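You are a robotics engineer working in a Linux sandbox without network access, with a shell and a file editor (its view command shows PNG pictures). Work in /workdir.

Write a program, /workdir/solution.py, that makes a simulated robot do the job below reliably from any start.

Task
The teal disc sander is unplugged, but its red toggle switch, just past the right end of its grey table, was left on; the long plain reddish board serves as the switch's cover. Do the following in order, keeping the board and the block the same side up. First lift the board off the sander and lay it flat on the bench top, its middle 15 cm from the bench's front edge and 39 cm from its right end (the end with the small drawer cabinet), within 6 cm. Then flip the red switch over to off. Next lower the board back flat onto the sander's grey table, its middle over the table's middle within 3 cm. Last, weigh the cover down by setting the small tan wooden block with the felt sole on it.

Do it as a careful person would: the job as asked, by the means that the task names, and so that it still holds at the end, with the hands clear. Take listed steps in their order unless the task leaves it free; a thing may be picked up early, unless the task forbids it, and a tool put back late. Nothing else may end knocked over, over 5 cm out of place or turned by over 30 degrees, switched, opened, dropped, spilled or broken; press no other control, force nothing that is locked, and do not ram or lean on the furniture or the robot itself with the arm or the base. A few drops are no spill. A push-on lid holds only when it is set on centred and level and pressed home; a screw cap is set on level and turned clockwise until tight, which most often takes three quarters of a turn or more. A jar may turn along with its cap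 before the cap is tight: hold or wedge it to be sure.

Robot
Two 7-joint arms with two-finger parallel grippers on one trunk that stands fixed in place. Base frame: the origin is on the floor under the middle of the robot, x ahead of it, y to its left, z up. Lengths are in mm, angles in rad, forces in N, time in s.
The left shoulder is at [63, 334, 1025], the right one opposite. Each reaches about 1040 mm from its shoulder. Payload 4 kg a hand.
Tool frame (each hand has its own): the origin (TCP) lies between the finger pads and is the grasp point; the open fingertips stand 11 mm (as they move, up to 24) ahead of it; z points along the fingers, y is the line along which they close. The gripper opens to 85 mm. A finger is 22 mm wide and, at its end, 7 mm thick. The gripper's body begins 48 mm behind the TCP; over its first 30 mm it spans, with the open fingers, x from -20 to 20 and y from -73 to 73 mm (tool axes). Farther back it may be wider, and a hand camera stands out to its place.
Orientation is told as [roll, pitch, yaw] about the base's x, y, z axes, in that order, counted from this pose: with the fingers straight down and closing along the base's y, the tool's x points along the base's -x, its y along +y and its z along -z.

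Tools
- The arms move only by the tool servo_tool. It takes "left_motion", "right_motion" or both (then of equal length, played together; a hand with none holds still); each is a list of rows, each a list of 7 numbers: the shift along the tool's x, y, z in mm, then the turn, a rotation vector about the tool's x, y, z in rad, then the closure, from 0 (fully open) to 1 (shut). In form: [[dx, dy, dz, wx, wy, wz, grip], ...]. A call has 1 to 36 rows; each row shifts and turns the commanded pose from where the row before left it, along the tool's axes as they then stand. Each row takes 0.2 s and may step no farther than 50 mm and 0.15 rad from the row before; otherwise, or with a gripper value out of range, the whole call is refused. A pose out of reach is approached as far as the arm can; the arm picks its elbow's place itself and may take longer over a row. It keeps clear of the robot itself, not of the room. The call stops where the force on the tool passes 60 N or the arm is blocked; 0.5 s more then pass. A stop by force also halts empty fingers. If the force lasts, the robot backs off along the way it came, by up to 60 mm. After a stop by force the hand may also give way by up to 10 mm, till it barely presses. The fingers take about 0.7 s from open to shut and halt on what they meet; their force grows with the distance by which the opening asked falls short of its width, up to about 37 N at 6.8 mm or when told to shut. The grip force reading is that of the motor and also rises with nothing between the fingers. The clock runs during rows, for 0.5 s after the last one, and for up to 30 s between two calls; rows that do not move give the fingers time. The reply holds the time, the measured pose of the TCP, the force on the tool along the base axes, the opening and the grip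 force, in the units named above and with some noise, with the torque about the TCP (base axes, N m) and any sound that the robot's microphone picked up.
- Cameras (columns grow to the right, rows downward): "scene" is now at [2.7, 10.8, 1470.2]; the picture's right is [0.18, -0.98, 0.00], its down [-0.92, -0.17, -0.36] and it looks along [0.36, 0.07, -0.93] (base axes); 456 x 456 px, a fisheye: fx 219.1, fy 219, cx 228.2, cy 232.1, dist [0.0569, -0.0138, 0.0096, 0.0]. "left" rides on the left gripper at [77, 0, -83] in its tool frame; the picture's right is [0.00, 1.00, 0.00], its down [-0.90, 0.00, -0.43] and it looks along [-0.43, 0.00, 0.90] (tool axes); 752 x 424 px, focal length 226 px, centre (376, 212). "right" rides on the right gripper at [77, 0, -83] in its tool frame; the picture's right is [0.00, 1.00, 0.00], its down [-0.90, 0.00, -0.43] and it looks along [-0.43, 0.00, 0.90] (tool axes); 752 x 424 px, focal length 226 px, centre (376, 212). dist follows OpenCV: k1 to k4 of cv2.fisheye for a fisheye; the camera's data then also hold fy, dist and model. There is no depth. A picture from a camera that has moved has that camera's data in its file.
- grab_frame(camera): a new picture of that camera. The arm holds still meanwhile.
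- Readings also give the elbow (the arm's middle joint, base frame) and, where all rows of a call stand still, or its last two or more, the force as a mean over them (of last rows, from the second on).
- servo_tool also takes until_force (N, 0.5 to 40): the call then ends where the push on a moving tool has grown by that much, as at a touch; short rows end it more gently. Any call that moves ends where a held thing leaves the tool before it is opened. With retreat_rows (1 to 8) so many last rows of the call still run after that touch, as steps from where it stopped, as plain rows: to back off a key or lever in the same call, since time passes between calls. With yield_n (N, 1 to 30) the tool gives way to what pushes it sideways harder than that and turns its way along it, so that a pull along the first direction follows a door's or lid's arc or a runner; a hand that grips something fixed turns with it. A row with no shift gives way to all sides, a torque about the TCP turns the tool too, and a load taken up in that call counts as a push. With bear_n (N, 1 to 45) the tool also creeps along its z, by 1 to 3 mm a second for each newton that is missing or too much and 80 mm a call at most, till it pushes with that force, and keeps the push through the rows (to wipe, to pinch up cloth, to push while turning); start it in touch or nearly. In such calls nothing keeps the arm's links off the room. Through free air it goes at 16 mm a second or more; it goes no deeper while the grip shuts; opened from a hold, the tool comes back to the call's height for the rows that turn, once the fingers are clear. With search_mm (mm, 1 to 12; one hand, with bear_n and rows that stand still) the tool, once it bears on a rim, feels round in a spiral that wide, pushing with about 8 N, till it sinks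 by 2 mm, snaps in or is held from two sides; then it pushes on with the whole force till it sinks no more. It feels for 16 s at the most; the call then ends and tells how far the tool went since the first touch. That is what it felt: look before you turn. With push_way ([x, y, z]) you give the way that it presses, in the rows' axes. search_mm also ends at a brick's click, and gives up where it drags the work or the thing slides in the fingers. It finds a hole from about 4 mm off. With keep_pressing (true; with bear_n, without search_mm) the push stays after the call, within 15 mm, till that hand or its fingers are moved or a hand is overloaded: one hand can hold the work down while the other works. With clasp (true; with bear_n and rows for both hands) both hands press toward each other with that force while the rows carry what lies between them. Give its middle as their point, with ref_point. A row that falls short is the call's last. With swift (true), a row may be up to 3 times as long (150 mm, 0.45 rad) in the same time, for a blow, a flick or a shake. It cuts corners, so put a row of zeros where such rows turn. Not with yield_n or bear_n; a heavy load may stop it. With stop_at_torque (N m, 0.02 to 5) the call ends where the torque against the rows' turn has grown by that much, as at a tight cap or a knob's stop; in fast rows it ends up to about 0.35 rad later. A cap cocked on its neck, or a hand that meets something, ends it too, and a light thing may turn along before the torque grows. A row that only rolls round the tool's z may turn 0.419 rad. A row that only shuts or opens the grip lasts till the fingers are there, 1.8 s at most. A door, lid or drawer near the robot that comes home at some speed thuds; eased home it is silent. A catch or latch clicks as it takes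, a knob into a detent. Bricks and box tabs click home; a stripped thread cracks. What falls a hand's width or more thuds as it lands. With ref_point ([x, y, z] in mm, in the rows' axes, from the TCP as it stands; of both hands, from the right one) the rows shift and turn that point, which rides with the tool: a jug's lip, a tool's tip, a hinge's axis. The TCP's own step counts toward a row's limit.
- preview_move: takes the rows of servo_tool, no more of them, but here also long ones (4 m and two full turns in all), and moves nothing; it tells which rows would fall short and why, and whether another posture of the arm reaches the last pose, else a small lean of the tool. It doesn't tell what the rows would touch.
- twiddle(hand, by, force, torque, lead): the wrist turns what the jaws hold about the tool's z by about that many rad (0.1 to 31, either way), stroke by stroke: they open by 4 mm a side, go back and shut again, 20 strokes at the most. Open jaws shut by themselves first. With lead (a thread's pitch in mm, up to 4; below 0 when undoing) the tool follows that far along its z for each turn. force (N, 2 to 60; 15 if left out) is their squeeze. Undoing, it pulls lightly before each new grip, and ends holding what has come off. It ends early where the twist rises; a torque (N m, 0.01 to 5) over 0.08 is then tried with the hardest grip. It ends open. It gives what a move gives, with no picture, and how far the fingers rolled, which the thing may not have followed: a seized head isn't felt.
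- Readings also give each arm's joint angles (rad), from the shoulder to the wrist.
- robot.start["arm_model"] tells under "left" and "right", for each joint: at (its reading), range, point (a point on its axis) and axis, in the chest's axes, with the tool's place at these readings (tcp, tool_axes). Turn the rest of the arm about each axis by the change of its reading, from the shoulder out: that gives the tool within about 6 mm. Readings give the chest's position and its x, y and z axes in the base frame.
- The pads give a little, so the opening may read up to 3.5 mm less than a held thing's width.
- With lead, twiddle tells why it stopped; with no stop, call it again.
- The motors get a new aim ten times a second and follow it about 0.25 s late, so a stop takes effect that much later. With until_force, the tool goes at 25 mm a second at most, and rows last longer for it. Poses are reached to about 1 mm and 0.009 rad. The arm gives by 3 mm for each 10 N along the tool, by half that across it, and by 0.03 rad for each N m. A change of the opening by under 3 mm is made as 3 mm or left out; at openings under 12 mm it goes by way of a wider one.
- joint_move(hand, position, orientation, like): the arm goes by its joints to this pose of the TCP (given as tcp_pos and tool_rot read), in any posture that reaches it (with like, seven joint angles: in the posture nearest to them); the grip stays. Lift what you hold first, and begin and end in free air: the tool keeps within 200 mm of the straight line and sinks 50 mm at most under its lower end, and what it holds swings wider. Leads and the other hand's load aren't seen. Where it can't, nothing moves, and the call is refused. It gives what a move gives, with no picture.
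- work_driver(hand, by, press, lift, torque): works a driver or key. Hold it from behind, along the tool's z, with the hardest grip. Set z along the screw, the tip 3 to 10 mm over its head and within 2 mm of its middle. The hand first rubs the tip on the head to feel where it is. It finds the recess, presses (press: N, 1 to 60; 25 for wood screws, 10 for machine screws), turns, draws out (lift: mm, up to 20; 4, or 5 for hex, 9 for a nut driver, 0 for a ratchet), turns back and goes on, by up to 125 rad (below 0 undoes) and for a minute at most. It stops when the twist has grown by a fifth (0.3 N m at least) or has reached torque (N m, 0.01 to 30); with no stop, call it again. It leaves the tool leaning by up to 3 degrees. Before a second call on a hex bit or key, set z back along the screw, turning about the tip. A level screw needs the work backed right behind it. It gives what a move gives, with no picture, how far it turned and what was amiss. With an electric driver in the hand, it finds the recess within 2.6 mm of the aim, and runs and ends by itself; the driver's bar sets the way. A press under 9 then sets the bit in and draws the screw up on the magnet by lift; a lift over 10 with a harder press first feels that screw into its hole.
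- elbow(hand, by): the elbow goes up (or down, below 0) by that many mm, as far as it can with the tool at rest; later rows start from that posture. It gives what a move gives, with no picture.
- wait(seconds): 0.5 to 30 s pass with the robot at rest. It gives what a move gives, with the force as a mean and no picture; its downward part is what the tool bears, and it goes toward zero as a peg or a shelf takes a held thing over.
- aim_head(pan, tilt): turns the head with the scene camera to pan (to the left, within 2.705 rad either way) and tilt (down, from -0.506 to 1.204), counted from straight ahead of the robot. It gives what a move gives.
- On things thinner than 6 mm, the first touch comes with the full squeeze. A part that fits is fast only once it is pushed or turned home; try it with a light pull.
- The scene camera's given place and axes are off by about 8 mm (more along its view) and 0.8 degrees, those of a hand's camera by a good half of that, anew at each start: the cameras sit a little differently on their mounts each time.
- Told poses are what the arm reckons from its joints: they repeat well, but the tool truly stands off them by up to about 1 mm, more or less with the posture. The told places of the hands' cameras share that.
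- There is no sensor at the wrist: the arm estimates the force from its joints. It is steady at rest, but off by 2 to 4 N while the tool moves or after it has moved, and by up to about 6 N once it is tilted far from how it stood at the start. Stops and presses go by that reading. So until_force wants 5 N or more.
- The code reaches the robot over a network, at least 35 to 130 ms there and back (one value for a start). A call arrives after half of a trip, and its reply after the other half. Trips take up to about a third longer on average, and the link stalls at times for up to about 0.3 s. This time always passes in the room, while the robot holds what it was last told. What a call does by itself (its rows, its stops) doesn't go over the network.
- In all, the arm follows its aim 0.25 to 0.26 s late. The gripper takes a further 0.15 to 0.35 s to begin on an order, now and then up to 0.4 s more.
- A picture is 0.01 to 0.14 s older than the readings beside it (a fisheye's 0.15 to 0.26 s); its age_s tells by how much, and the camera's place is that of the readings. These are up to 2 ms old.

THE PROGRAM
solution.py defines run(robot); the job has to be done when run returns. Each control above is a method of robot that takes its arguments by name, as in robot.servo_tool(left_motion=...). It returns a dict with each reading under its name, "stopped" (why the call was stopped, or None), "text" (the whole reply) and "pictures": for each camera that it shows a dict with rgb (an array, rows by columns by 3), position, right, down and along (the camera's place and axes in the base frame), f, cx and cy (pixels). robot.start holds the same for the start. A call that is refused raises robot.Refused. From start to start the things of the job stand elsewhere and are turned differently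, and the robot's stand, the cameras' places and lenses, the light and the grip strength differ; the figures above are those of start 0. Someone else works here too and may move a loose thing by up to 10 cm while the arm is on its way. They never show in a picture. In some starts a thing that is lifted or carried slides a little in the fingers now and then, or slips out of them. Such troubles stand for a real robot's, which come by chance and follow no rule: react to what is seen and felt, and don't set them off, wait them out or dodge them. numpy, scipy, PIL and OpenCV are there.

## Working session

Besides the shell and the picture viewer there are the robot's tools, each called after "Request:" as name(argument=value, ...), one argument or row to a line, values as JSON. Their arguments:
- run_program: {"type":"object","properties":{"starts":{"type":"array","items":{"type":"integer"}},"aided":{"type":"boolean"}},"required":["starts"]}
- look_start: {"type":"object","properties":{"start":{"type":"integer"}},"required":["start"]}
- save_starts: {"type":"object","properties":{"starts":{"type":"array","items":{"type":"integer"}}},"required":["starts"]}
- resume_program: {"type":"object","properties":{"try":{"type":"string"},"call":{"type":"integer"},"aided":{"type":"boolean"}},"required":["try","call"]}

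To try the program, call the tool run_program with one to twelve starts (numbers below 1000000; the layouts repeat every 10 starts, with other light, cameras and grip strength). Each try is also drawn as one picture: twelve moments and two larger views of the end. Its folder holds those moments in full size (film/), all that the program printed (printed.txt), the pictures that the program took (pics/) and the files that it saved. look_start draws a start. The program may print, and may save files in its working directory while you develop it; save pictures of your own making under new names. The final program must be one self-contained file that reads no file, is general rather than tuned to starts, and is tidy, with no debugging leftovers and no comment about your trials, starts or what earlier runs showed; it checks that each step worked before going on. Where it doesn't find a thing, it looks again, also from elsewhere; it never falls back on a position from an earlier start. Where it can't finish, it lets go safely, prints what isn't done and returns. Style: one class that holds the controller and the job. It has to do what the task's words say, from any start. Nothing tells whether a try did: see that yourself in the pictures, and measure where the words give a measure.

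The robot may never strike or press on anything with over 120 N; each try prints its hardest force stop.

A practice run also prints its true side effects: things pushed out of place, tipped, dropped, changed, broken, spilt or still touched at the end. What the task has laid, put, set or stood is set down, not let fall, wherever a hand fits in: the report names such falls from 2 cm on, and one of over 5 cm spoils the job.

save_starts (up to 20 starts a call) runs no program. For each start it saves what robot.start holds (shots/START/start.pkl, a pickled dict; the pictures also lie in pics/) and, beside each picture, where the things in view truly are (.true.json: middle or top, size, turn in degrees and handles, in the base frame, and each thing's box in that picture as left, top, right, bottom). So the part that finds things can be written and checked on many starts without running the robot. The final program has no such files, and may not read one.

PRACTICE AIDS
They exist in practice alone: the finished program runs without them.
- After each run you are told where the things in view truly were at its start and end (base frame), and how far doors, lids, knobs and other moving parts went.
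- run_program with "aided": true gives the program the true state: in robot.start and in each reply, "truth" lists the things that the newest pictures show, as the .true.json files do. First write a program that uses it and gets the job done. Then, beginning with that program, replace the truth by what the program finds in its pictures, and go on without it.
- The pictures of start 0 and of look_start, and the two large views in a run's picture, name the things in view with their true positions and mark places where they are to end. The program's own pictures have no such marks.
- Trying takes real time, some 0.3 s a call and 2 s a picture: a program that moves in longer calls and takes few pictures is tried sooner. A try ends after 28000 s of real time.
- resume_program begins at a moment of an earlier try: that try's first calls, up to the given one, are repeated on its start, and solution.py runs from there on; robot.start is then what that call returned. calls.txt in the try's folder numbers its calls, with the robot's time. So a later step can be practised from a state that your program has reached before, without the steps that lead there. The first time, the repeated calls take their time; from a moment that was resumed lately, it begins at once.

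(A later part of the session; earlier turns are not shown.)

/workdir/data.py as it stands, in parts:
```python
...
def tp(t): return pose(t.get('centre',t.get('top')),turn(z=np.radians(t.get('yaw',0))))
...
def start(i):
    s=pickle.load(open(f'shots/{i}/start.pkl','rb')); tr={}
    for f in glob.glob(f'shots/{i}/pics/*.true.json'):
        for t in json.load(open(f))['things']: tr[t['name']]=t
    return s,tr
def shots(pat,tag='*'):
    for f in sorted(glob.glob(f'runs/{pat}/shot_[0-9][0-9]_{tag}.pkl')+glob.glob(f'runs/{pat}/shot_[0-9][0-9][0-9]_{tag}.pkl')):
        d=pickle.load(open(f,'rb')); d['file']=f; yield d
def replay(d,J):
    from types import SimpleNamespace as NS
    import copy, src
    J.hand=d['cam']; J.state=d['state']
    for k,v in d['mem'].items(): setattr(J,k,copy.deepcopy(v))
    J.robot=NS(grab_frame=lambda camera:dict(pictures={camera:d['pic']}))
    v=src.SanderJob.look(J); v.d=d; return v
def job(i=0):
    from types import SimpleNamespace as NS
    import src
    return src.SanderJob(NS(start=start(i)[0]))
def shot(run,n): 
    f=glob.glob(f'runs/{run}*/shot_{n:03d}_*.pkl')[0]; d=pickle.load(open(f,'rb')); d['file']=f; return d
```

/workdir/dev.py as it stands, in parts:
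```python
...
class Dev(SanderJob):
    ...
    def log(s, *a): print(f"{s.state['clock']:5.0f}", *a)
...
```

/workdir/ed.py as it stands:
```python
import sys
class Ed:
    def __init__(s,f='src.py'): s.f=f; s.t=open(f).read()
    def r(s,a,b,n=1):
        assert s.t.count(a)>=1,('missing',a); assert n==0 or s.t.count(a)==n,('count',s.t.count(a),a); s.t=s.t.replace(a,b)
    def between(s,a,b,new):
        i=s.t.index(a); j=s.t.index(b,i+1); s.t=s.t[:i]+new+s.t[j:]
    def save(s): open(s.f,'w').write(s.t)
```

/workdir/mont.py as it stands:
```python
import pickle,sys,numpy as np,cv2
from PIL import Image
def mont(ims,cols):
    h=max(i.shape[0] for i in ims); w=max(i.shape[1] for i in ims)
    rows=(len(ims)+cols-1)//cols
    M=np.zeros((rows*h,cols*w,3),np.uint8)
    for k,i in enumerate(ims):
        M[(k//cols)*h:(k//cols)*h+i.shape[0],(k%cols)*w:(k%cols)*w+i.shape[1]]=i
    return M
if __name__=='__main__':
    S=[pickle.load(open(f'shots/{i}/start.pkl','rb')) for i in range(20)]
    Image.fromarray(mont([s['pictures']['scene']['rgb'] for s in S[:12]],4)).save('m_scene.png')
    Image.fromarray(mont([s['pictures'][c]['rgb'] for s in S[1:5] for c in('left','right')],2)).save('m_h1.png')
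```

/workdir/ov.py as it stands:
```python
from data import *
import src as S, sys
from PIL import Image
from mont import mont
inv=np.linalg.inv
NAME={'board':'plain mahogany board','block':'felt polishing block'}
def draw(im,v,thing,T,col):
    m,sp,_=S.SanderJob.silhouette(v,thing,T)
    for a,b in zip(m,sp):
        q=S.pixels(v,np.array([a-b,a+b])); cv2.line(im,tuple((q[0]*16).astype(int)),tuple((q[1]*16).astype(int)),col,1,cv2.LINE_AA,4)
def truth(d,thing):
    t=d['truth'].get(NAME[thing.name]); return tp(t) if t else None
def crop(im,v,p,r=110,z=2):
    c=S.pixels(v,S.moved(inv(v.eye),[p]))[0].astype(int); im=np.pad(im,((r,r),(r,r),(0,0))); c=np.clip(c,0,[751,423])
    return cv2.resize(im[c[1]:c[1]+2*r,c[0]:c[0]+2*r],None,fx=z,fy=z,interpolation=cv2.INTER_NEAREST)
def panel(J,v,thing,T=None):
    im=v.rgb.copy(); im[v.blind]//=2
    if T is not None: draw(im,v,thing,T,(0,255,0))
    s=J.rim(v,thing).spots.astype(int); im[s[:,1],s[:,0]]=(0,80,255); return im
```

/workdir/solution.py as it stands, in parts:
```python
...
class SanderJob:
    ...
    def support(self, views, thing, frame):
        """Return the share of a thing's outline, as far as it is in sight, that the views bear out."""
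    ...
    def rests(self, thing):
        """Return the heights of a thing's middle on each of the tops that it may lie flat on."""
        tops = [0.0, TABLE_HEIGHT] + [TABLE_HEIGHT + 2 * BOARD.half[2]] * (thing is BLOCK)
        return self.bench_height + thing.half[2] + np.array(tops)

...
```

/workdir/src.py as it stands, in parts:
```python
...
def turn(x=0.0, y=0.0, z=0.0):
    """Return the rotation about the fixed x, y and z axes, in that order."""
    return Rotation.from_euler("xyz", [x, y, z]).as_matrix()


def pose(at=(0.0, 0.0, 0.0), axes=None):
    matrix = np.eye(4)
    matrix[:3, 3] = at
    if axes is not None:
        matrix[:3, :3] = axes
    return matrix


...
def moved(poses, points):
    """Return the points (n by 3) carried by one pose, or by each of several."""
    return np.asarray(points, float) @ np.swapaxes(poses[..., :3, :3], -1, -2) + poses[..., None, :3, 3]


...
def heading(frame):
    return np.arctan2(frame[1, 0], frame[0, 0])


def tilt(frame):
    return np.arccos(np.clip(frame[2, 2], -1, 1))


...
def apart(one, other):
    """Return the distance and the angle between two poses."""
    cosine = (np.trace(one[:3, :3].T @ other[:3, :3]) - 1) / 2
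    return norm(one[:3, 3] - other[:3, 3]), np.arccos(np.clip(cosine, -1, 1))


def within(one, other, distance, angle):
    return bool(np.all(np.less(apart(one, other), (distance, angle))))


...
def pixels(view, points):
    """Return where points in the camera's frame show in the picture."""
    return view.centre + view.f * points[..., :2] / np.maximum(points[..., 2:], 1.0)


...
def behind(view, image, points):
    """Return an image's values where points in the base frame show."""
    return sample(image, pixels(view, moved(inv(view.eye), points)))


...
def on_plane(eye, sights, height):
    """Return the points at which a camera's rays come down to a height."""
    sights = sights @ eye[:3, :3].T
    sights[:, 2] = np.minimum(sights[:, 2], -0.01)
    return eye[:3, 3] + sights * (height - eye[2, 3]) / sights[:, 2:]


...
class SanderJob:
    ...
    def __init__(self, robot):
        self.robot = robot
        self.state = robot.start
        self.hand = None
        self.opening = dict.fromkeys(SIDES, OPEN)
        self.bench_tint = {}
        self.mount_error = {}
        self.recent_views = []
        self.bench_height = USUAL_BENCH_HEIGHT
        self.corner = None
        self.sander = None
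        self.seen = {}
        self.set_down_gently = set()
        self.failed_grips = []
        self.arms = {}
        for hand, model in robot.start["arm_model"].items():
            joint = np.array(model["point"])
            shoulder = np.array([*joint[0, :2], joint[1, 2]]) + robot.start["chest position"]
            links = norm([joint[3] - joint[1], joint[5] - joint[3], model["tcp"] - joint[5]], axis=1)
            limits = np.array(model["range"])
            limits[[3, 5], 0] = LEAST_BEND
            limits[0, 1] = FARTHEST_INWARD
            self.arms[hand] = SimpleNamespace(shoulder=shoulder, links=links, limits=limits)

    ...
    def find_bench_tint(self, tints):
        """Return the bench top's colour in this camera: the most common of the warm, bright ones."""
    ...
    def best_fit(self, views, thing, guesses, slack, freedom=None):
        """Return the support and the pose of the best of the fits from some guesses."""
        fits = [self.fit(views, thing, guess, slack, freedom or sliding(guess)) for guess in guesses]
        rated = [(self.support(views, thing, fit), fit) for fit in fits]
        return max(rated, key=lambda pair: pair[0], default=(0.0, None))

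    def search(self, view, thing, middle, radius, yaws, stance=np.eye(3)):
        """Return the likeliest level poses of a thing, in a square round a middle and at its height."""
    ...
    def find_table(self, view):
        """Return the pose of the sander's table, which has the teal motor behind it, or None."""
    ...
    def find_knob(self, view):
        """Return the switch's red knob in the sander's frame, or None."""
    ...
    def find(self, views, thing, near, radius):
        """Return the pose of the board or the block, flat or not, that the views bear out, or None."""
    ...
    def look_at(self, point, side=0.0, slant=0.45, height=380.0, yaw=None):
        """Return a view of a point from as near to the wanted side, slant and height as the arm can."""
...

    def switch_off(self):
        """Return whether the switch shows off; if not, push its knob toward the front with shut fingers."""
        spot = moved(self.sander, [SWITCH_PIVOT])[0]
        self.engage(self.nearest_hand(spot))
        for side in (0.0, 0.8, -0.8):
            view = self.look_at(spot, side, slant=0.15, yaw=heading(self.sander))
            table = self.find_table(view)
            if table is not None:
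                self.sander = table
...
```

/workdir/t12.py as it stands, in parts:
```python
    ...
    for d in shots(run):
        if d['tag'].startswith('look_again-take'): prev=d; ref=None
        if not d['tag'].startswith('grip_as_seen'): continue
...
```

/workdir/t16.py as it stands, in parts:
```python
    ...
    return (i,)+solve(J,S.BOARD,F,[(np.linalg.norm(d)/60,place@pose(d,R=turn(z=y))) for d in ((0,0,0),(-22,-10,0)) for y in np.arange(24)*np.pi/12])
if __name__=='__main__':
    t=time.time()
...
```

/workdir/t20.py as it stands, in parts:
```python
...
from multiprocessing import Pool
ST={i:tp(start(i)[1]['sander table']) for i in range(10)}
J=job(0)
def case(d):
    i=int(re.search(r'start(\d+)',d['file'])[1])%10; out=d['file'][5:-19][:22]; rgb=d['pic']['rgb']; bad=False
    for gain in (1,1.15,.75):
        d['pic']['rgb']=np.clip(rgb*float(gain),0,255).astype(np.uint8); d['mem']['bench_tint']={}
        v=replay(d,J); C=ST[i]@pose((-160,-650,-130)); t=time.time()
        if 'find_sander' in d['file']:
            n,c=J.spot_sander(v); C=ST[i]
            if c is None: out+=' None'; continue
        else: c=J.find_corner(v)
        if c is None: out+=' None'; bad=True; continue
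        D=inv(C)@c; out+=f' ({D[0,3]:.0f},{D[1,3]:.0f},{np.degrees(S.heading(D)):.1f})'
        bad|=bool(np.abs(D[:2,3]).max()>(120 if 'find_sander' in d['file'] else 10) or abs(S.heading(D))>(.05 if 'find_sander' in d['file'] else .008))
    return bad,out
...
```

```bash
cd /workdir && for s in 1 2 3 6 9; do echo == $s; grep -v "calib\|go err" runs/013_start$s/log.txt | cut -c1-150 | sed 's/stopped in \(row [0-9]*\) .*held thing left the tool[^[]*/SLIP \1/' | head -32; done; for s in 0 4 5; do grep -A1 DROP runs/013_start$s/log.txt | head -1; grep "find board" runs/013_start$s/log.txt | sed -n 2p; done
```

```text
== 1
   49 survey True [ 310.  -524.4 1010.6] -45.04 corner (-160.4,-647.2,-130.0 y0.1 t0.0)
   68 #9 find board (27.9,-3.1,6.0 y179.7 t0.0) 0.94 0.3s
   68 plan right c2.50 grip [  0.  118.   14.7] cam [-0.0, 1.0, 0.0] stops 5 (-11.2,-256.9,-124.0 y-134.9 t0.0) 1.8s
   88 DROP at -204
Trying again: dropped
  116    fit flat 0.14 (-32.3,-206.4,-124.0 y-175.9 t0.0)
  116    fit free 0.95 (-40.2,-202.6,-100.4 y-50.8 t90.6)
  116 #15 find board (-40.2,-202.6,-100.4 y-50.8 t90.6) 0.95 0.6s
  116 plan None
  116 plan None
Trying again: there is no way to move the board
  150    fit flat 0.18 (-29.6,-196.9,-124.0 y-162.9 t0.0)
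  150    fit free 0.99 (-40.0,-203.4,-99.7 y-164.4 t88.8)
  150 #17 find board (-40.0,-203.4,-99.7 y-164.4 t88.8) 0.99 0.8s
  150 plan None
  150 plan None
Trying again: there is no way to move the board
  185    fit flat 0.18 (-25.7,-208.8,-124.0 y-173.8 t0.0)
  185    fit free 0.99 (-40.3,-204.1,-98.3 y-163.1 t87.5)
  185 #19 find board (-40.3,-204.1,-98.3 y-163.1 t87.5) 0.99 0.8s
  185 plan None
  185 plan None
Trying again: there is no way to move the board
  222    fit flat 0.19 (-28.4,-200.1,-124.0 y-162.9 t0.0)
  222    fit free 0.99 (-40.2,-203.8,-99.0 y-161.5 t87.6)
  222 #21 find board (-40.2,-203.8,-99.0 y-161.5 t87.6) 0.99 0.8s
  222 plan None
  222 plan None
Trying again: there is no way to move the board
  257    fit flat 0.19 (-27.8,-202.9,-124.0 y-163.1 t0.0)
  257    fit free 0.99 (-40.0,-204.1,-99.7 y-164.9 t87.3)
  257 #23 find board (-40.0,-204.1,-99.7 y-164.9 t87.3) 0.99 0.8s
== 2
   49 survey True [ 345.7 -487.4 1010.6] -44.84 corner (-160.4,-648.0,-130.0 y0.1 t0.0)
   68 #9 find board (15.5,4.7,6.0 y179.9 t0.0) 0.99 0.3s
   68 plan right c2.26 grip [  0.  118.   14.7] cam [-0.0, 1.0, 0.0] stops 5 (-11.0,-257.8,-124.0 y-134.9 t0.0) 2.2s
   85  #12 hold_as_seen board 1.00 [ 0.1 -3.6 -2.3] [-0.5  0.  -0. ]
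   88  #13 hold_as_seen board 1.00 [-0.4 -3.1 -3.6] [ 0. -0.  0.]
   88 DROP at -209
Trying again: dropped
  114 #15 find board (-33.8,-214.3,-124.0 y45.0 t0.0) 0.99 0.3s
  114 plan right c0.19 grip [  0.  -55.   14.7] cam [-0.0, -1.0, 0.0] stops 4 (-11.0,-257.8,-124.0 y45.1 t0.0) 1.0s
  162 #21 find board (-10.1,-258.1,-124.0 y45.1 t0.0) 1.00 0.3s
The result True
== 3
   44 survey True [ 489.4  346.  1009.7] 44.96 corner (-163.2,-648.8,-130.0 y-0.2 t0.0)
   62 #9 find board (-23.3,1.8,6.0 y-0.2 t0.0) 0.97 0.3s
   62 plan left c2.24 grip [ 0.   0.  14.7] cam [-0.0, -1.0, 0.0] stops 4 (-12.1,-259.2,-124.0 y44.8 t0.0) 4.2s
   79  #12 hold_as_seen board 1.00 [ -0.3  -0.7 -27.2] [-0.4  0.  -0. ]
   79 DROP at -109
Trying again: dropped
  103 #14 find board (-27.9,4.3,6.0 y-0.3 t0.0) 1.00 0.3s
  118 #16 find board (-28.9,2.7,6.0 y-0.3 t0.0) 0.99 0.3s
  118 plan left c2.04 grip [ 0.  55.  14.7] cam [-0.0, -1.0, 0.0] stops 4 (-34.2,-269.1,-124.0 y59.8 t0.0) 7.1s
  142   servo SLIP row 1[] F [1.8, -0.8, -0.3] w 29.7 (-34.6,58.2,45.8 y-90.
Trying again: the left arm was stopped: SLIP row 1
  168 #20 find board (-35.0,2.1,6.0 y-1.2 t0.0) 1.00 0.3s
  168 plan left c2.11 grip [ 0.   5.7 17.1] cam [-0.0, -0.96, 0.3] stops 4 (-12.1,-259.2,-124.0 y44.8 t0.0) 6.7s
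  190  #25 hold_as_seen board 1.00 [ 0.6 -0.3 -5.1] [-0.9  0.   0. ]
  215 #27 find board (-12.5,-260.3,-124.0 y44.3 t0.0) 1.00 0.3s
The result True
== 6
   49 survey True [ 488.   346.6 1011.2] 45.06 corner (-159.7,-647.8,-130.0 y0.1 t0.0)
   67 #9 find board (8.6,-2.9,6.0 y-0.1 t0.0) 0.97 0.3s
   67 plan left c3.65 grip [  0.  118.   14.7] cam [-0.0, -1.0, 0.0] stops 5 (-32.3,-267.6,-124.0 y60.1 t0.0) 4.4s
   84  #12 hold_as_seen board 1.00 [ 0.1  3.7 -2.2] [-0.3  0.  -0. ]
   84 DROP at -177
Trying again: dropped
  106 #14 find board (-98.0,-260.1,-124.0 y68.6 t0.0) 0.97 0.3s
  106 plan left c0.68 grip [  0.  -55.   14.7] cam [-0.0, -1.0, 0.0] stops 4 (-10.4,-257.6,-124.0 y90.1 t0.0) 2.0s
  149 #20 find board (-10.9,-257.1,-124.0 y90.4 t0.0) 0.98 0.3s
The result True
== 9
   41 survey True [ 638.5 -101.2 1009.8] 0.01 corner (-161.2,-650.0,-130.0 y0.1 t0.0)
   56 #9 find board (30.0,-1.4,6.0 y-0.1 t0.0) 1.00 0.3s
   56 plan right c3.93 grip [   0.  -108.    14.7] cam [-0.0, -1.0, 0.0] stops 5 (-33.9,-269.8,-124.0 y60.1 t0.0) 5.8s
   74  #12 hold_as_seen board 1.00 [ -0.6   0.6 -21.6] [1.1 0.  0. ]
   75   servo SLIP row 1[] F [-0.1, 1.1, 1.6] w 8.7 (23.5,-115.8,47.7 y-88
Trying again: the right arm was stopped: SLIP row 1
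  100 #14 find board (23.7,-3.1,6.0 y0.1 t0.0) 0.96 0.3s
  112 #16 find board (24.2,-3.5,6.0 y-0.0 t0.0) 1.00 0.3s
  112 plan right c4.67 grip [   0.  -108.    14.7] cam [-0.0, 1.0, 0.0] stops 5 (-33.9,-269.8,-124.0 y45.1 t0.0) 6.0s
  131   servo SLIP row 7[] F [-0.7, -0.3, -1.1] w 47.1 (-2.2,-245.7,46.9 y107
Trying again: the right arm was stopped: SLIP row 7
  150 #21 find board (-9.2,-72.9,6.0 y7.8 t0.0) 0.98 0.3s
  163 #23 find board (-8.7,-73.3,6.0 y7.8 t0.0) 1.00 0.2s
  163 plan right c1.16 grip [  0.  -55.   14.7] cam [-0.0, 1.0, 0.0] stops 4 (-11.9,-259.8,-124.0 y45.1 t0.0) 1.8s
  176 DROP at -199
Trying again: dropped
  198 #28 find board (-95.7,-228.6,-124.0 y38.7 t0.0) 1.00 0.3s
  198 plan right c0.35 grip [  0.  -55.   14.7] cam [-0.0, -1.0, 0.0] stops 4 (-11.9,-259.8,-124.0 y45.1 t0.0) 1.9s
  214   servo SLIP row 4[] F [0.8, 0.2, 1.0] w 47.1 (27.5,-299.1,-83.5 y-4
Trying again: the right arm was stopped: SLIP row 4
  239 #33 find board (-27.0,-253.3,-124.0 y44.0 t0.0) 1.00 0.4s
  239 plan right c0.08 grip [  0.  -55.   14.7] cam [-0.0, -1.0, 0.0] stops 4 (-11.9,-259.8,-124.0 y45.1 t0.0) 1.6s
  247  #34 look_again board 0.84 [-17.3  -5.9   0. ] [0.  0.  0.1]
  250  #35 look_again board 0.80 [-12.9   3.6   0. ] [0.  0.  0.2]
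Trying again: the board has moved
  273 #37 find board (15.1,-339.2,-124.0 y44.3 t0.0) 1.00 0.3s
  273 plan right c0.84 grip [ 0.  55.  14.7] cam [-0.0, -1.0, 0.0] stops 5 (-11.9,-259.8,-124.0 y105.1 t0.0) 2.1s
The result False
   71 DROP at -103
   99 #14 find board (-39.4,-96.8,6.0 y23.4 t0.0) 0.95 0.3s
   75 DROP at -102
   98 #14 find board (-10.7,-172.5,-40.1 y16.2 t30.6) 1.00 0.9s
   74 DROP at -103
   96 #14 find board (-36.8,-189.5,-124.0 y51.8 t0.0) 1.00 0.4s
```

```bash
cd /workdir && cat > t21.py <<'EOF'
from ov import *
import re
ims=[]
for s in (1,2,6,9):
    L=open(f'runs/013_start{s}/log.txt').read(); n=int(re.search(r'#(\d+) find board',L[L.index('DROP'):])[1])
    for k in (n-1,n):
        d=shot(f'013_start{s}',k); J=job(s); v=replay(d,J); ims.append(crop(v.rgb,v,(J.sander@[0,-200,-100,1])[:3],150,1.3))
Image.fromarray(np.vstack([np.hstack(ims[:4]),np.hstack(ims[4:])])).save('v.png')
EOF
python3 t21.py
```

```text
(no output)
```

View /workdir/v.png

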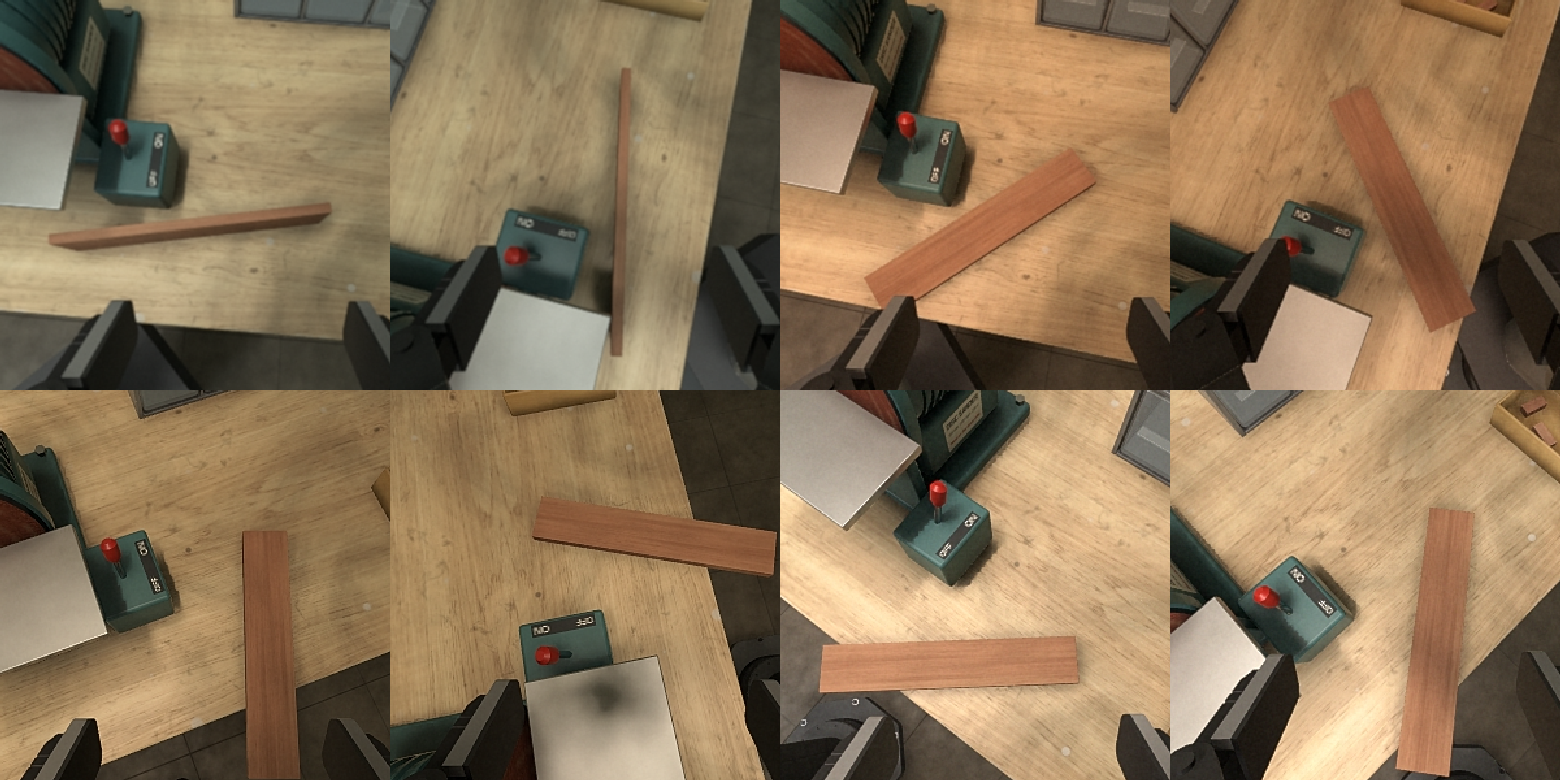

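```bash
cd /workdir && python3 - <<'EOF'
import glob,re
for f in sorted(glob.glob('runs/0*/log.txt')):
    L=open(f).read().split('\n'); last=None
    for i,l in enumerate(L):
        if ' find ' in l: last=l
        if 'servo' in l and 'left the tool' in l:
            th=last.split()[3]; nxt=next((x for x in L[i:] if ' find '+th in x),'')
            print(f[5:-8],th,re.search(r'\(.*?\)',last)[0],re.search(r'row \d+',l)[0],'tool',l[l.rindex('('):],'->',(re.search(r'\(.*?\)',nxt) or [''])[0])
EOF
```

```text
008_start20 block (157.6,350.2,-116.0 y121.2 t0.0) row 7 tool (155.0,349.8,62.5 y-14 -> (106.2,288.9,-116.0 y43.1 t0.0)
010_start31 block (74.0,418.2,-116.0 y177.0 t0.0) row 6 tool (73.5,415.4,29.4 y-92. -> (108.9,440.8,-116.0 y115.7 t0.0)
010_start36 block (239.0,345.1,-116.0 y31.9 t0.0) row 11 tool (165.6,338.8,-76.4 y-1 -> (179.9,344.5,-116.0 y69.8 t0.0)
010_start36 block (179.6,344.5,-116.0 y70.1 t0.0) row 6 tool (73.1,272.0,67.3 y-125 -> (118.1,293.3,-116.0 y67.8 t0.0)
010_start38 block (206.1,375.0,-116.0 y103.9 t0.0) row 5 tool (202.5,374.6,-3.4 y-16 -> (220.7,365.6,-116.0 y131.9 t0.0)
011_start4 block (159.7,297.6,-97.5 y120.2 t90.0) row 9 tool (136.7,283.6,168.6 y65 -> (285.3,132.8,-104.0 y83.8 t11.1)
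012_start52 board (16.1,6.6,6.0 y180.0 t0.0) row 2 tool (10.3,-111.6,36.4 y-90 -> (21.7,7.4,6.0 y178.8 t0.0)
012_start52 board (-27.8,-267.8,-124.0 y89.6 t0.0) row 6 tool (-146.1,-267.6,28.5 y- -> (-41.8,-265.3,-124.0 y92.6 t0.0)
012_start55 board (7.7,-3.2,6.0 y0.0 t0.0) row 6 tool (5.0,-252.0,48.6 y113. -> (-17.6,-73.9,6.0 y7.4 t0.0)
012_start55 block (118.0,304.8,-116.0 y31.1 t0.0) row 5 tool (113.8,303.4,11.7 y31. -> (124.4,339.4,-116.0 y164.6 t0.0)
012_start55 block (124.4,339.4,-116.0 y164.6 t0.0) row 7 tool (119.7,341.0,66.9 y-15 -> (125.4,340.2,-116.0 y167.4 t0.0)
012_start57 block (-22.4,436.4,-116.0 y123.3 t0.0) row 7 tool (-25.7,440.5,49.2 y-56 -> (-21.8,436.2,-116.0 y118.0 t0.0)
013_start3 board (-28.9,2.7,6.0 y-0.3 t0.0) row 1 tool (-34.6,58.2,45.8 y-90. -> (-35.0,2.1,6.0 y-1.2 t0.0)
013_start9 board (30.0,-1.4,6.0 y-0.1 t0.0) row 1 tool (23.5,-115.8,47.7 y-88 -> (23.7,-3.1,6.0 y0.1 t0.0)
013_start9 board (24.2,-3.5,6.0 y-0.0 t0.0) row 7 tool (-2.2,-245.7,46.9 y107 -> (-9.2,-72.9,6.0 y7.8 t0.0)
013_start9 board (-95.7,-228.6,-124.0 y38.7 t0.0) row 4 tool (27.5,-299.1,-83.5 y-4 -> (-27.0,-253.3,-124.0 y44.0 t0.0)
```

```bash
cd /workdir && cat > t22.py <<'EOF'
from ov import *
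import re,time,copy,collections
from multiprocessing import Pool
ST={i:tp(start(i)[1]['sander table']) for i in range(10)}
VAR={'none':lambda x,r:x,'bright':lambda x,r:x*1.17,'dark':lambda x,r:x*.7+r.normal(0,2.5,x.shape),'warm':lambda x,r:x*(1.1,1,.9),'cold':lambda x,r:x*(.9,1,1.12),
     'blur':lambda x,r:cv2.GaussianBlur(x,(0,0),.9)+r.normal(0,3,x.shape),'gamma':lambda x,r:255*(x/255)**.85,'gamma+':lambda x,r:255*(x/255)**1.15}
def case(a):
    run,var=a; i=int(re.search(r'start(\d+)',run)[1])%10; J=job(i); rng=np.random.default_rng(0); out=[]; n=collections.Counter(); tint={}; prev=None
    for d in shots(run):
        d['pic']['rgb']=np.clip(VAR[var](d['pic']['rgb'].astype(np.float32),rng),0,255).astype(np.uint8); d['mem']['bench_tint']=tint
        v=replay(d,J); tint=J.bench_tint; tag=d['tag']; name=d['file'][5:].replace('/shot','')[:16]
        if tag.endswith('locate'):
            if prev is None: prev=v; continue
            views=[prev,v]; prev=None
            mid=S.on_plane(v.eye,np.array([[0,np.tan(-S.AIM_BELOW)*0,1.]]),950)[0]
            for th in (S.BOARD,S.BLOCK):
                T=truth(d,th); T0=truth(views[0].d,th)
                if T is None or T0 is None or not S.within(T,T0,2,.1): continue
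                if not all(S.behind(w,~w.blind,T[None,:3,3])[0]>.5 and abs(S.pixels(w,S.moved(inv(w.eye),[T[:3,3]]))[0,0]-376)<110 for w in views): continue
                if th is S.BOARD and min(abs(T[2,3]-886),abs(T[2,3]-1016))>3: continue
                if th is S.BLOCK and 'board' not in J.seen: continue
                F=J.find(views,th,T[:3,3]+(40,-30,0),400); n[th.name]+=1
                if F is None: out.append(f'{name} {th.name} None'); continue
                e=np.linalg.norm(F[:3,3]-T[:3,3]); a=abs((S.heading(F)-S.heading(T)+np.pi/2)%np.pi-np.pi/2)
                if e>7 or a>(.03 if th is S.BOARD else .15) or S.tilt(F)>.01: out.append(f'{name} {th.name} e{e:.0f} a{np.degrees(a):.0f} t{np.degrees(S.tilt(F)):.0f}')
        elif tag.endswith('switch_off'):
            k=J.find_knob(v); t=J.find_table(v); n['knob']+=1
            if k is None or min(abs(k[0]-45),abs(k[0]-16))>5: out.append(f'{name} knob {k}')
            if t is None or not S.within(t,ST[i],6,.02): out.append(f'{name} table2 {None if t is None else S.apart(t,ST[i])}')
        elif tag.endswith('survey'):
            J.corner=ST[i]@pose((-160,-650,-130)); t=J.find_table(v); n['table']+=1
            if t is None or not S.within(t,ST[i],6,.02): out.append(f'{name} table {None if t is None else np.round(S.apart(t,ST[i]),2)}')
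        elif tag=='look_again-take':
            tool=J.tool()
            for th in (S.BOARD,S.BLOCK):
                T=truth(d,th)
                if T is None or np.linalg.norm(T[:3,3]-tool[:3,3])>(140 if th is S.BOARD else 60) or th.name not in J.seen or not S.within(J.seen[th.name],T,8,9): continue
                if S.tilt(J.seen[th.name])>.01: continue
                s,F=J.best_fit([v],th,[T@pose((3,-3,0),turn(z=.02))],10); n['close '+th.name]+=1
                e=np.linalg.norm(F[:3,3]-T[:3,3]); a=abs((S.heading(F)-S.heading(T)+np.pi/2)%np.pi-np.pi/2)
                if s<.5 or e>6 or a>(.03 if th is S.BOARD else .1): out.append(f'{name} close {th.name} s{s:.2f} e{e:.0f} a{np.degrees(a):.0f}')
    return var,n,out
if __name__=='__main__':
    runs=[r[5:] for p in sys.argv[1].split(',') for r in sorted(glob.glob('runs/'+p))]; vs=sys.argv[2].split(',') if len(sys.argv)>2 else list(VAR)
    with Pool(2) as P: R=P.map(case,[(r,v) for v in vs for r in runs],1)
    for v in vs:
        o=[x for r in R if r[0]==v for x in r[2]]; print('==',v,dict(sum((r[1] for r in R if r[0]==v),collections.Counter())),len(o)); print('; '.join(o[:25]))
EOF
export OMP_NUM_THREADS=1 OPENBLAS_NUM_THREADS=1; time python3 t22.py '012*' none,bright,dark,warm
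```

```text
== none {'table': 11, 'board': 79, 'close board': 46, 'knob': 20, 'block': 41, 'close block': 26} 13
012_start51_017_ table2 None; 012_start51_018_ table2 None; 012_start52_021_ table2 None; 012_start52_022_ table2 None; 012_start54_017_ table2 None; 012_start54_018_ table2 None; 012_start55_025_ table2 None; 012_start55_026_ table2 None; 012_start56_016_ table2 None; 012_start56_017_ table2 None; 012_start57_017_ table2 None; 012_start57_018_ table2 None; 012_start59_018_ table2 None
== bright {'table': 11, 'board': 79, 'close board': 46, 'knob': 20, 'block': 41, 'close block': 26} 25
012_start50_017_ table2 None; 012_start50_040_ block None; 012_start51_017_ table2 None; 012_start51_018_ table2 None; 012_start52_021_ table2 None; 012_start52_022_ table2 None; 012_start54_017_ table2 None; 012_start54_018_ table2 None; 012_start54_041_ block None; 012_start55_006_ table None; 012_start55_016_ board e11 a3 t10; 012_start55_025_ table2 None; 012_start55_026_ table2 None; 012_start55_046_ block None; 012_start55_052_ block None; 012_start55_058_ block None; 012_start55_063_ block None; 012_start55_065_ block None; 012_start56_016_ table2 None; 012_start56_017_ table2 None; 012_start57_017_ table2 None; 012_start57_018_ table2 None; 012_start59_018_ table2 None; 012_start59_039_ block None; 012_start59_041_ block None
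== dark {'table': 11, 'board': 79, 'close board': 46, 'knob': 20, 'block': 41, 'close block': 26} 14
012_start50_016_ table2 None; 012_start51_017_ table2 None; 012_start51_018_ table2 None; 012_start52_021_ table2 None; 012_start52_022_ table2 None; 012_start54_017_ table2 None; 012_start54_018_ table2 None; 012_start55_025_ table2 None; 012_start55_026_ table2 None; 012_start56_016_ table2 None; 012_start56_017_ table2 None; 012_start57_017_ table2 None; 012_start57_018_ table2 None; 012_start59_018_ table2 None
== warm {'table': 11, 'board': 79, 'close board': 46, 'knob': 20, 'block': 41, 'close block': 26} 15
012_start50_017_ table2 None; 012_start51_017_ table2 None; 012_start51_018_ table2 None; 012_start52_021_ table2 None; 012_start52_022_ table2 None; 012_start54_017_ table2 None; 012_start54_018_ table2 None; 012_start55_026_ table2 None; 012_start55_058_ block None; 012_start56_016_ table2 None; 012_start56_017_ table2 None; 012_start57_017_ table2 None; 012_start57_018_ table2 None; 012_start59_018_ table2 None; 012_start59_041_ block None
real	2m32.126s
user	4m52.233s
sys	0m3.544s
```

```bash
cd /workdir && export OMP_NUM_THREADS=1 OPENBLAS_NUM_THREADS=1; time python3 t22.py '012*' cold,blur,gamma,gamma+
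```

```text
== cold {'table': 11, 'board': 79, 'close board': 46, 'knob': 20, 'block': 41, 'close block': 26} 14
012_start50_017_ table2 None; 012_start51_017_ table2 None; 012_start51_018_ table2 None; 012_start52_021_ table2 None; 012_start52_022_ table2 None; 012_start54_017_ table2 None; 012_start54_018_ table2 None; 012_start55_025_ table2 None; 012_start55_026_ table2 None; 012_start56_016_ table2 None; 012_start56_017_ table2 None; 012_start57_017_ table2 None; 012_start57_018_ table2 None; 012_start59_018_ table2 None
== blur {'table': 11, 'board': 79, 'close board': 46, 'knob': 20, 'block': 41, 'close block': 26} 14
012_start50_016_ table2 None; 012_start51_017_ table2 None; 012_start51_018_ table2 None; 012_start52_021_ table2 None; 012_start52_022_ table2 None; 012_start54_017_ table2 None; 012_start54_018_ table2 None; 012_start55_025_ table2 None; 012_start55_026_ table2 None; 012_start56_016_ table2 None; 012_start56_017_ table2 None; 012_start57_017_ table2 None; 012_start57_018_ table2 None; 012_start59_018_ table2 None
== gamma {'table': 11, 'board': 79, 'close board': 46, 'knob': 20, 'block': 41, 'close block': 26} 20
012_start50_016_ table2 None; 012_start50_017_ table2 None; 012_start51_017_ table2 None; 012_start51_018_ table2 None; 012_start52_021_ table2 None; 012_start52_022_ table2 None; 012_start53_017_ table2 None; 012_start53_018_ table2 None; 012_start54_017_ table2 None; 012_start54_018_ table2 None; 012_start55_025_ table2 None; 012_start55_026_ table2 None; 012_start56_016_ table2 None; 012_start56_017_ table2 None; 012_start57_017_ table2 None; 012_start57_018_ table2 None; 012_start58_017_ table2 None; 012_start58_018_ table2 None; 012_start59_017_ table2 None; 012_start59_018_ table2 None
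== gamma+ {'table': 11, 'board': 79, 'close board': 46, 'knob': 20, 'block': 41, 'close block': 26} 12
012_start51_017_ table2 None; 012_start51_018_ table2 None; 012_start52_021_ table2 None; 012_start52_022_ table2 None; 012_start54_017_ table2 None; 012_start54_018_ table2 None; 012_start55_025_ table2 None; 012_start55_026_ table2 None; 012_start56_016_ table2 None; 012_start56_017_ table2 None; 012_start57_017_ table2 None; 012_start57_018_ table2 None
real	2m37.127s
user	5m2.894s
sys	0m3.757s
```

```bash
cd /workdir && cat > e11.py <<'EOF'
from ed import Ed
e=Ed()
e.r("""            view = self.look_at(spot, side, slant=0.15, yaw=heading(self.sander))
            table = self.find_table(view)
            if table is not None:
                self.sander = table
            knob = self.find_knob(view)
""","""            knob = self.find_knob(self.look_at(spot, side, slant=0.15, yaw=heading(self.sander)))
""")
e.r("""                mask |= view.glare & (red < 0) & (np.abs(yellow) < 0.15)
""","")
e.r(" & (light > -1.5) & ~view.glare"," & (light > -1.5)")
e.r("""        view.glare = logs[..., 0] > np.log(250)
""","")
e.between("        tint = self.find_bench_tint(","        error = self.mount_error.get","""        glare = logs[..., 0] > np.log(250)
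        tint = self.find_bench_tint(np.stack([red, yellow], axis=-1)[(light > -0.6) & ~glare][::5])
        red, yellow = red - tint[0], yellow - tint[1]
        # Where wood is so bright that its red clips, its yellow still tells how red it is.
        red = np.where(glare & (yellow > -0.13), np.maximum(red, 0.45 * yellow), red)
""")
e.r("red=red - tint[0], yellow=yellow - tint[1], light=light,","red=red, yellow=yellow, light=light,")
e.save()
EOF
python3 e11.py; sed -i "s/; t=J.find_table(v); n\['knob'\]/; n['knob']/; /table2/d; s/'dark':/'glare':lambda x,r:x*1.3,'dark':/" t22.py
python3 - <<'EOF'
from data import *
import re
out=[]
for d in shots('01[0123]*','look_at-engage'):
    out.append((d['file'][5:16].split('/')[0][4:],d['cam'][0],np.percentile(d['pic']['rgb'][...,1],90),np.percentile(d['pic']['rgb'][...,0],90)))
import collections
D=collections.defaultdict(list)
for a,b,c,r in out: D[a[5:]+b].append((c,r))
print(sorted((int(np.mean(v,0)[0]),int(np.mean(v,0)[1]),k) for k,v in D.items()))
EOF
export OMP_NUM_THREADS=1 OPENBLAS_NUM_THREADS=1; time python3 t22.py '012*' none,bright,glare,warm
```

```text
[(112, 122, '43l'), (134, 156, '52r'), (138, 167, '6l'), (145, 163, '39r'), (148, 174, '33l'), (149, 155, '4r'), (149, 174, '50l'), (149, 183, '59l'), (150, 160, '53l'), (150, 168, '57r'), (156, 170, '5r'), (156, 178, '41r'), (157, 177, '0l'), (159, 174, '38r'), (159, 187, '0r'), (160, 175, '36l'), (164, 188, '31r'), (166, 178, '3l'), (166, 182, '1r'), (166, 197, '30l'), (166, 205, '30r'), (167, 179, '4l'), (168, 188, '3r'), (169, 186, '56l'), (169, 189, '54l'), (169, 192, '34r'), (170, 200, '35l'), (172, 194, '57l'), (172, 226, '2r'), (173, 201, '35r'), (175, 193, '32r'), (175, 204, '58r'), (178, 196, '39l'), (178, 204, '9l'), (179, 210, '50r'), (179, 219, '2l'),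 (180, 212, '59r'), (183, 206, '54r'), (184, 219, '9r'), (186, 202, '34l'), (191, 212, '5l'), (192, 216, '47l'), (193, 218, '51r'), (195, 224, '55l'), (200, 224, '47r'), (209, 243, '55r')]
== none {'table': 11, 'board': 79, 'close board': 46, 'knob': 20, 'block': 41, 'close block': 26} 0

== bright {'table': 11, 'board': 79, 'close board': 46, 'knob': 20, 'block': 41, 'close block': 26} 8
012_start54_041_ block None; 012_start55_006_ table None; 012_start55_009_ board e29 a8 t20; 012_start55_014_ board None; 012_start55_016_ board e16 a3 t11; 012_start55_036_ board e20 a4 t8; 012_start55_038_ board None; 012_start59_041_ board e149 a0 t0
== glare {'table': 11, 'board': 79, 'close board': 46, 'knob': 20, 'block': 41, 'close block': 26} 26
012_start50_040_ board e5 a2 t0; 012_start51_029_ board None; 012_start54_006_ table None; 012_start54_041_ block None; 012_start55_006_ table None; 012_start55_007_ table None; 012_start55_010_ close board s0.16 e10 a5; 012_start55_011_ close board s0.18 e6 a7; 012_start55_014_ board None; 012_start55_016_ board e307 a7 t0; 012_start55_017_ close board s0.00 e4 a1; 012_start55_018_ close board s0.08 e6 a16; 012_start55_024_ board None; 012_start55_028_ board None; 012_start55_029_ close board s0.47 e3 a1; 012_start55_030_ close board s0.06 e4 a0; 012_start55_036_ board None; 012_start55_038_ board e406 a1 t0; 012_start55_058_ block None; 012_start55_063_ board None; 012_start55_065_ board None; 012_start59_026_ board e22 a4 t13; 012_start59_028_ board e66 a21 t37; 012_start59_039_ board e35 a6 t16; 012_start59_041_ board None
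== warm {'table': 11, 'board': 79, 'close board': 46, 'knob': 20, 'block': 41, 'close block': 26} 1
012_start59_006_ table None
real	2m15.487s
user	4m23.659s
sys	0m1.712s
```

```bash
cd /workdir && cat > t23.py <<'EOF'
from ov import *
ims=[]
for run,n,g,th in [('012_start54',41,1.17,S.BLOCK),('012_start59',41,1.17,S.BOARD),('012_start55',14,1.17,S.BOARD),('012_start55',6,1.17,S.TABLE)]:
    J=job(int(run[-1])); tint={}
    for d in shots(run):
        d['pic']['rgb']=np.clip(d['pic']['rgb']*g,0,255).astype(np.uint8); d['mem']['bench_tint']=tint; v=replay(d,J); tint=J.bench_tint
        if f'shot_{n:03d}' in d['file']: break
    print(run,tint,shot(run,n)['mem']['bench_tint']); ims.append(panel(J,v,th,truth(d,th) if th is not S.TABLE else None))
Image.fromarray(np.vstack([np.hstack(ims[:2]),np.hstack(ims[2:])])).save('v.png')
EOF
python3 t23.py
```

```text
012_start54 {'right': array([0.12148595, 0.22521758], dtype=float32), 'left': array([0.11594486, 0.24090815], dtype=float32)} {'right': array([0.11927652, 0.21943426], dtype=float32), 'left': array([0.11379766, 0.2341609 ], dtype=float32)}
012_start59 {'right': array([0.17134333, 0.31934738], dtype=float32), 'left': array([0.2117157, 0.3135209], dtype=float32)} {'right': array([0.16475391, 0.30004263], dtype=float32), 'left': array([0.21037388, 0.3114698 ], dtype=float32)}
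012_start55 {'right': array([0.16483808, 0.25534582], dtype=float32)} {'right': array([0.15619206, 0.24744153], dtype=float32)}
012_start55 {'right': array([0.16649628, 0.26402426], dtype=float32)} {'right': array([0.15822315, 0.24896574], dtype=float32)}
```

View /workdir/v.png

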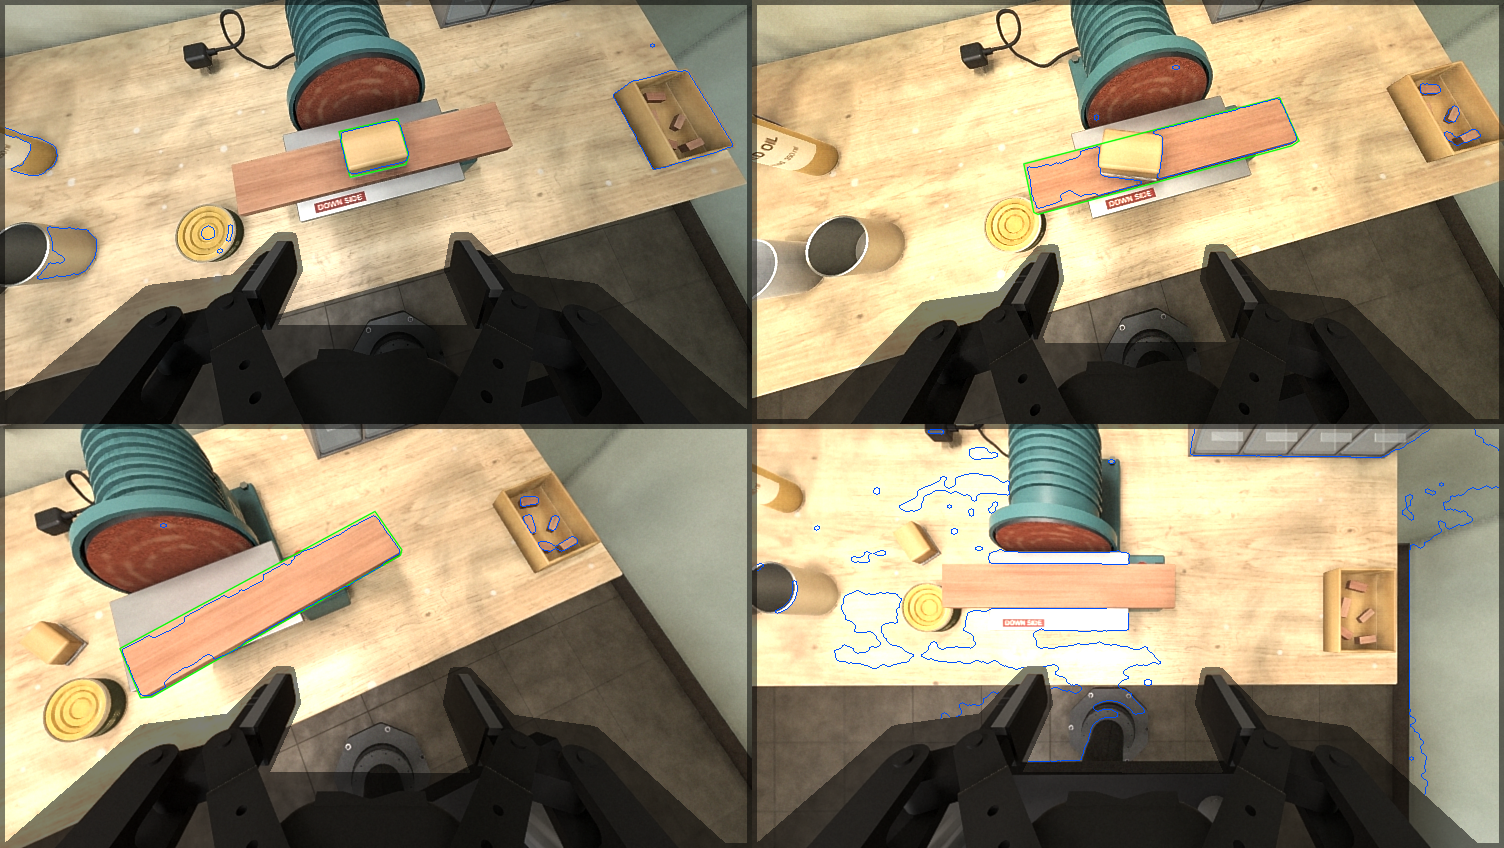

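```bash
cd /workdir && python3 - <<'EOF'
from ed import Ed
e=Ed()
e.between("        # Where wood is so bright","        error = self.mount_error.get","""        # In glare the red channel clips, so that wood reads less red than it is.
        redder = np.maximum(red + np.clip(1.5 * red, 0, 0.06), 0.45 * yellow)
        red = np.where(glare & (yellow > -0.13), redder, red)
""")
e.save()
EOF
cat > t24.py <<'EOF'
from ov import *
import solution as D
run,n,g,th=sys.argv[1],int(sys.argv[2]),float(sys.argv[3]),getattr(S,sys.argv[4])
J=job(int(run[-1])); tint={}; V=[]
for d in shots(run):
    d['pic']['rgb']=np.clip(d['pic']['rgb']*g,0,255).astype(np.uint8); d['mem']['bench_tint']=tint; v=replay(d,J); tint=J.bench_tint; V.append(v)
    if f'shot_{n:03d}' in d['file']: break
T=truth(d,th); print(T[:3,3], J.support(V[-2:],th,T))
for h in J.rests(th):
  for w in V[-2:]:
    for gs in J.search(w,th,(*T[:2,3],h),400,np.arange(0,np.pi,np.pi/12)):
        s,F=J.best_fit(V[-2:],th,[gs],8); print(h.round(),gs[:3,3].round(),round(s,2),F[:3,3].round())
Image.fromarray(np.hstack([crop(panel(J,w,th,T),w,T[:3,3],110,3) for w in V[-2:]])).save('v.png')
EOF
python3 t24.py 012_start54 41 1.17 BLOCK; export OMP_NUM_THREADS=1 OPENBLAS_NUM_THREADS=1; time python3 t22.py '012*' none,bright,glare,warm
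```

```text
[ 637.  -51. 1036.] 0.7165014109475063
894.0 [693.  41. 894.] 0.13 [695.  37. 894.]
894.0 [669. -28. 894.] 0.24 [667. -25. 894.]
894.0 [462. -94. 894.] 0.0 [462. -94. 894.]
894.0 [702. -37. 894.] 0.35 [705. -36. 894.]
894.0 [ 717. -100.  894.] 0.25 [ 714. -102.  894.]
894.0 [ 495. -157.  894.] 0.0 [ 495. -157.  894.]
1024.0 [ 264.    5. 1024.] 0.4 [ 257.    2. 1024.]
1024.0 [ 273. -130. 1024.] 0.29 [ 267. -129. 1024.]
1024.0 [ 498. -127. 1024.] 0.0 [ 498. -127. 1024.]
1024.0 [ 645.  -55. 1024.] 0.56 [ 644.  -49. 1024.]
1024.0 [ 573. -367. 1024.] 0.52 [ 570. -382. 1024.]
1024.0 [ 612. -367. 1024.] 0.51 [ 612. -383. 1024.]
1036.0 [ 279.   -1. 1036.] 0.23 [ 285.   -1. 1036.]
1036.0 [ 672. -205. 1036.] 0.0 [ 672. -205. 1036.]
1036.0 [ 495. -127. 1036.] 0.0 [ 495. -127. 1036.]
1036.0 [ 639.  -52. 1036.] 0.66 [ 637.  -51. 1036.]
1036.0 [ 573. -349. 1036.] 0.3 [ 570. -363. 1036.]
1036.0 [ 609. -403. 1036.] 0.42 [ 606. -389. 1036.]
== none {'table': 11, 'board': 79, 'close board': 46, 'knob': 20, 'block': 41, 'close block': 26} 0

== bright {'table': 11, 'board': 79, 'close board': 46, 'knob': 20, 'block': 41, 'close block': 26} 1
012_start54_041_ block None
== glare {'table': 11, 'board': 79, 'close board': 46, 'knob': 20, 'block': 41, 'close block': 26} 19
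012_start54_041_ block None; 012_start55_006_ table None; 012_start55_007_ table None; 012_start55_009_ board e13 a1 t12; 012_start55_010_ close board s0.23 e5 a9; 012_start55_011_ close board s0.34 e3 a2; 012_start55_014_ board None; 012_start55_016_ board e307 a7 t0; 012_start55_017_ close board s0.00 e4 a1; 012_start55_018_ close board s0.08 e6 a16; 012_start55_024_ board None; 012_start55_028_ board None; 012_start55_029_ close board s0.49 e3 a1; 012_start55_030_ close board s0.28 e5 a1; 012_start55_036_ board None; 012_start55_038_ board e406 a1 t0; 012_start59_028_ board e22 a4 t13; 012_start59_041_ board None; 012_start59_041_ block None
== warm {'table': 11, 'board': 79, 'close board': 46, 'knob': 20, 'block': 41, 'close block': 26} 1
012_start59_006_ table None
real	2m20.956s
user	4m33.839s
sys	0m2.130s
```

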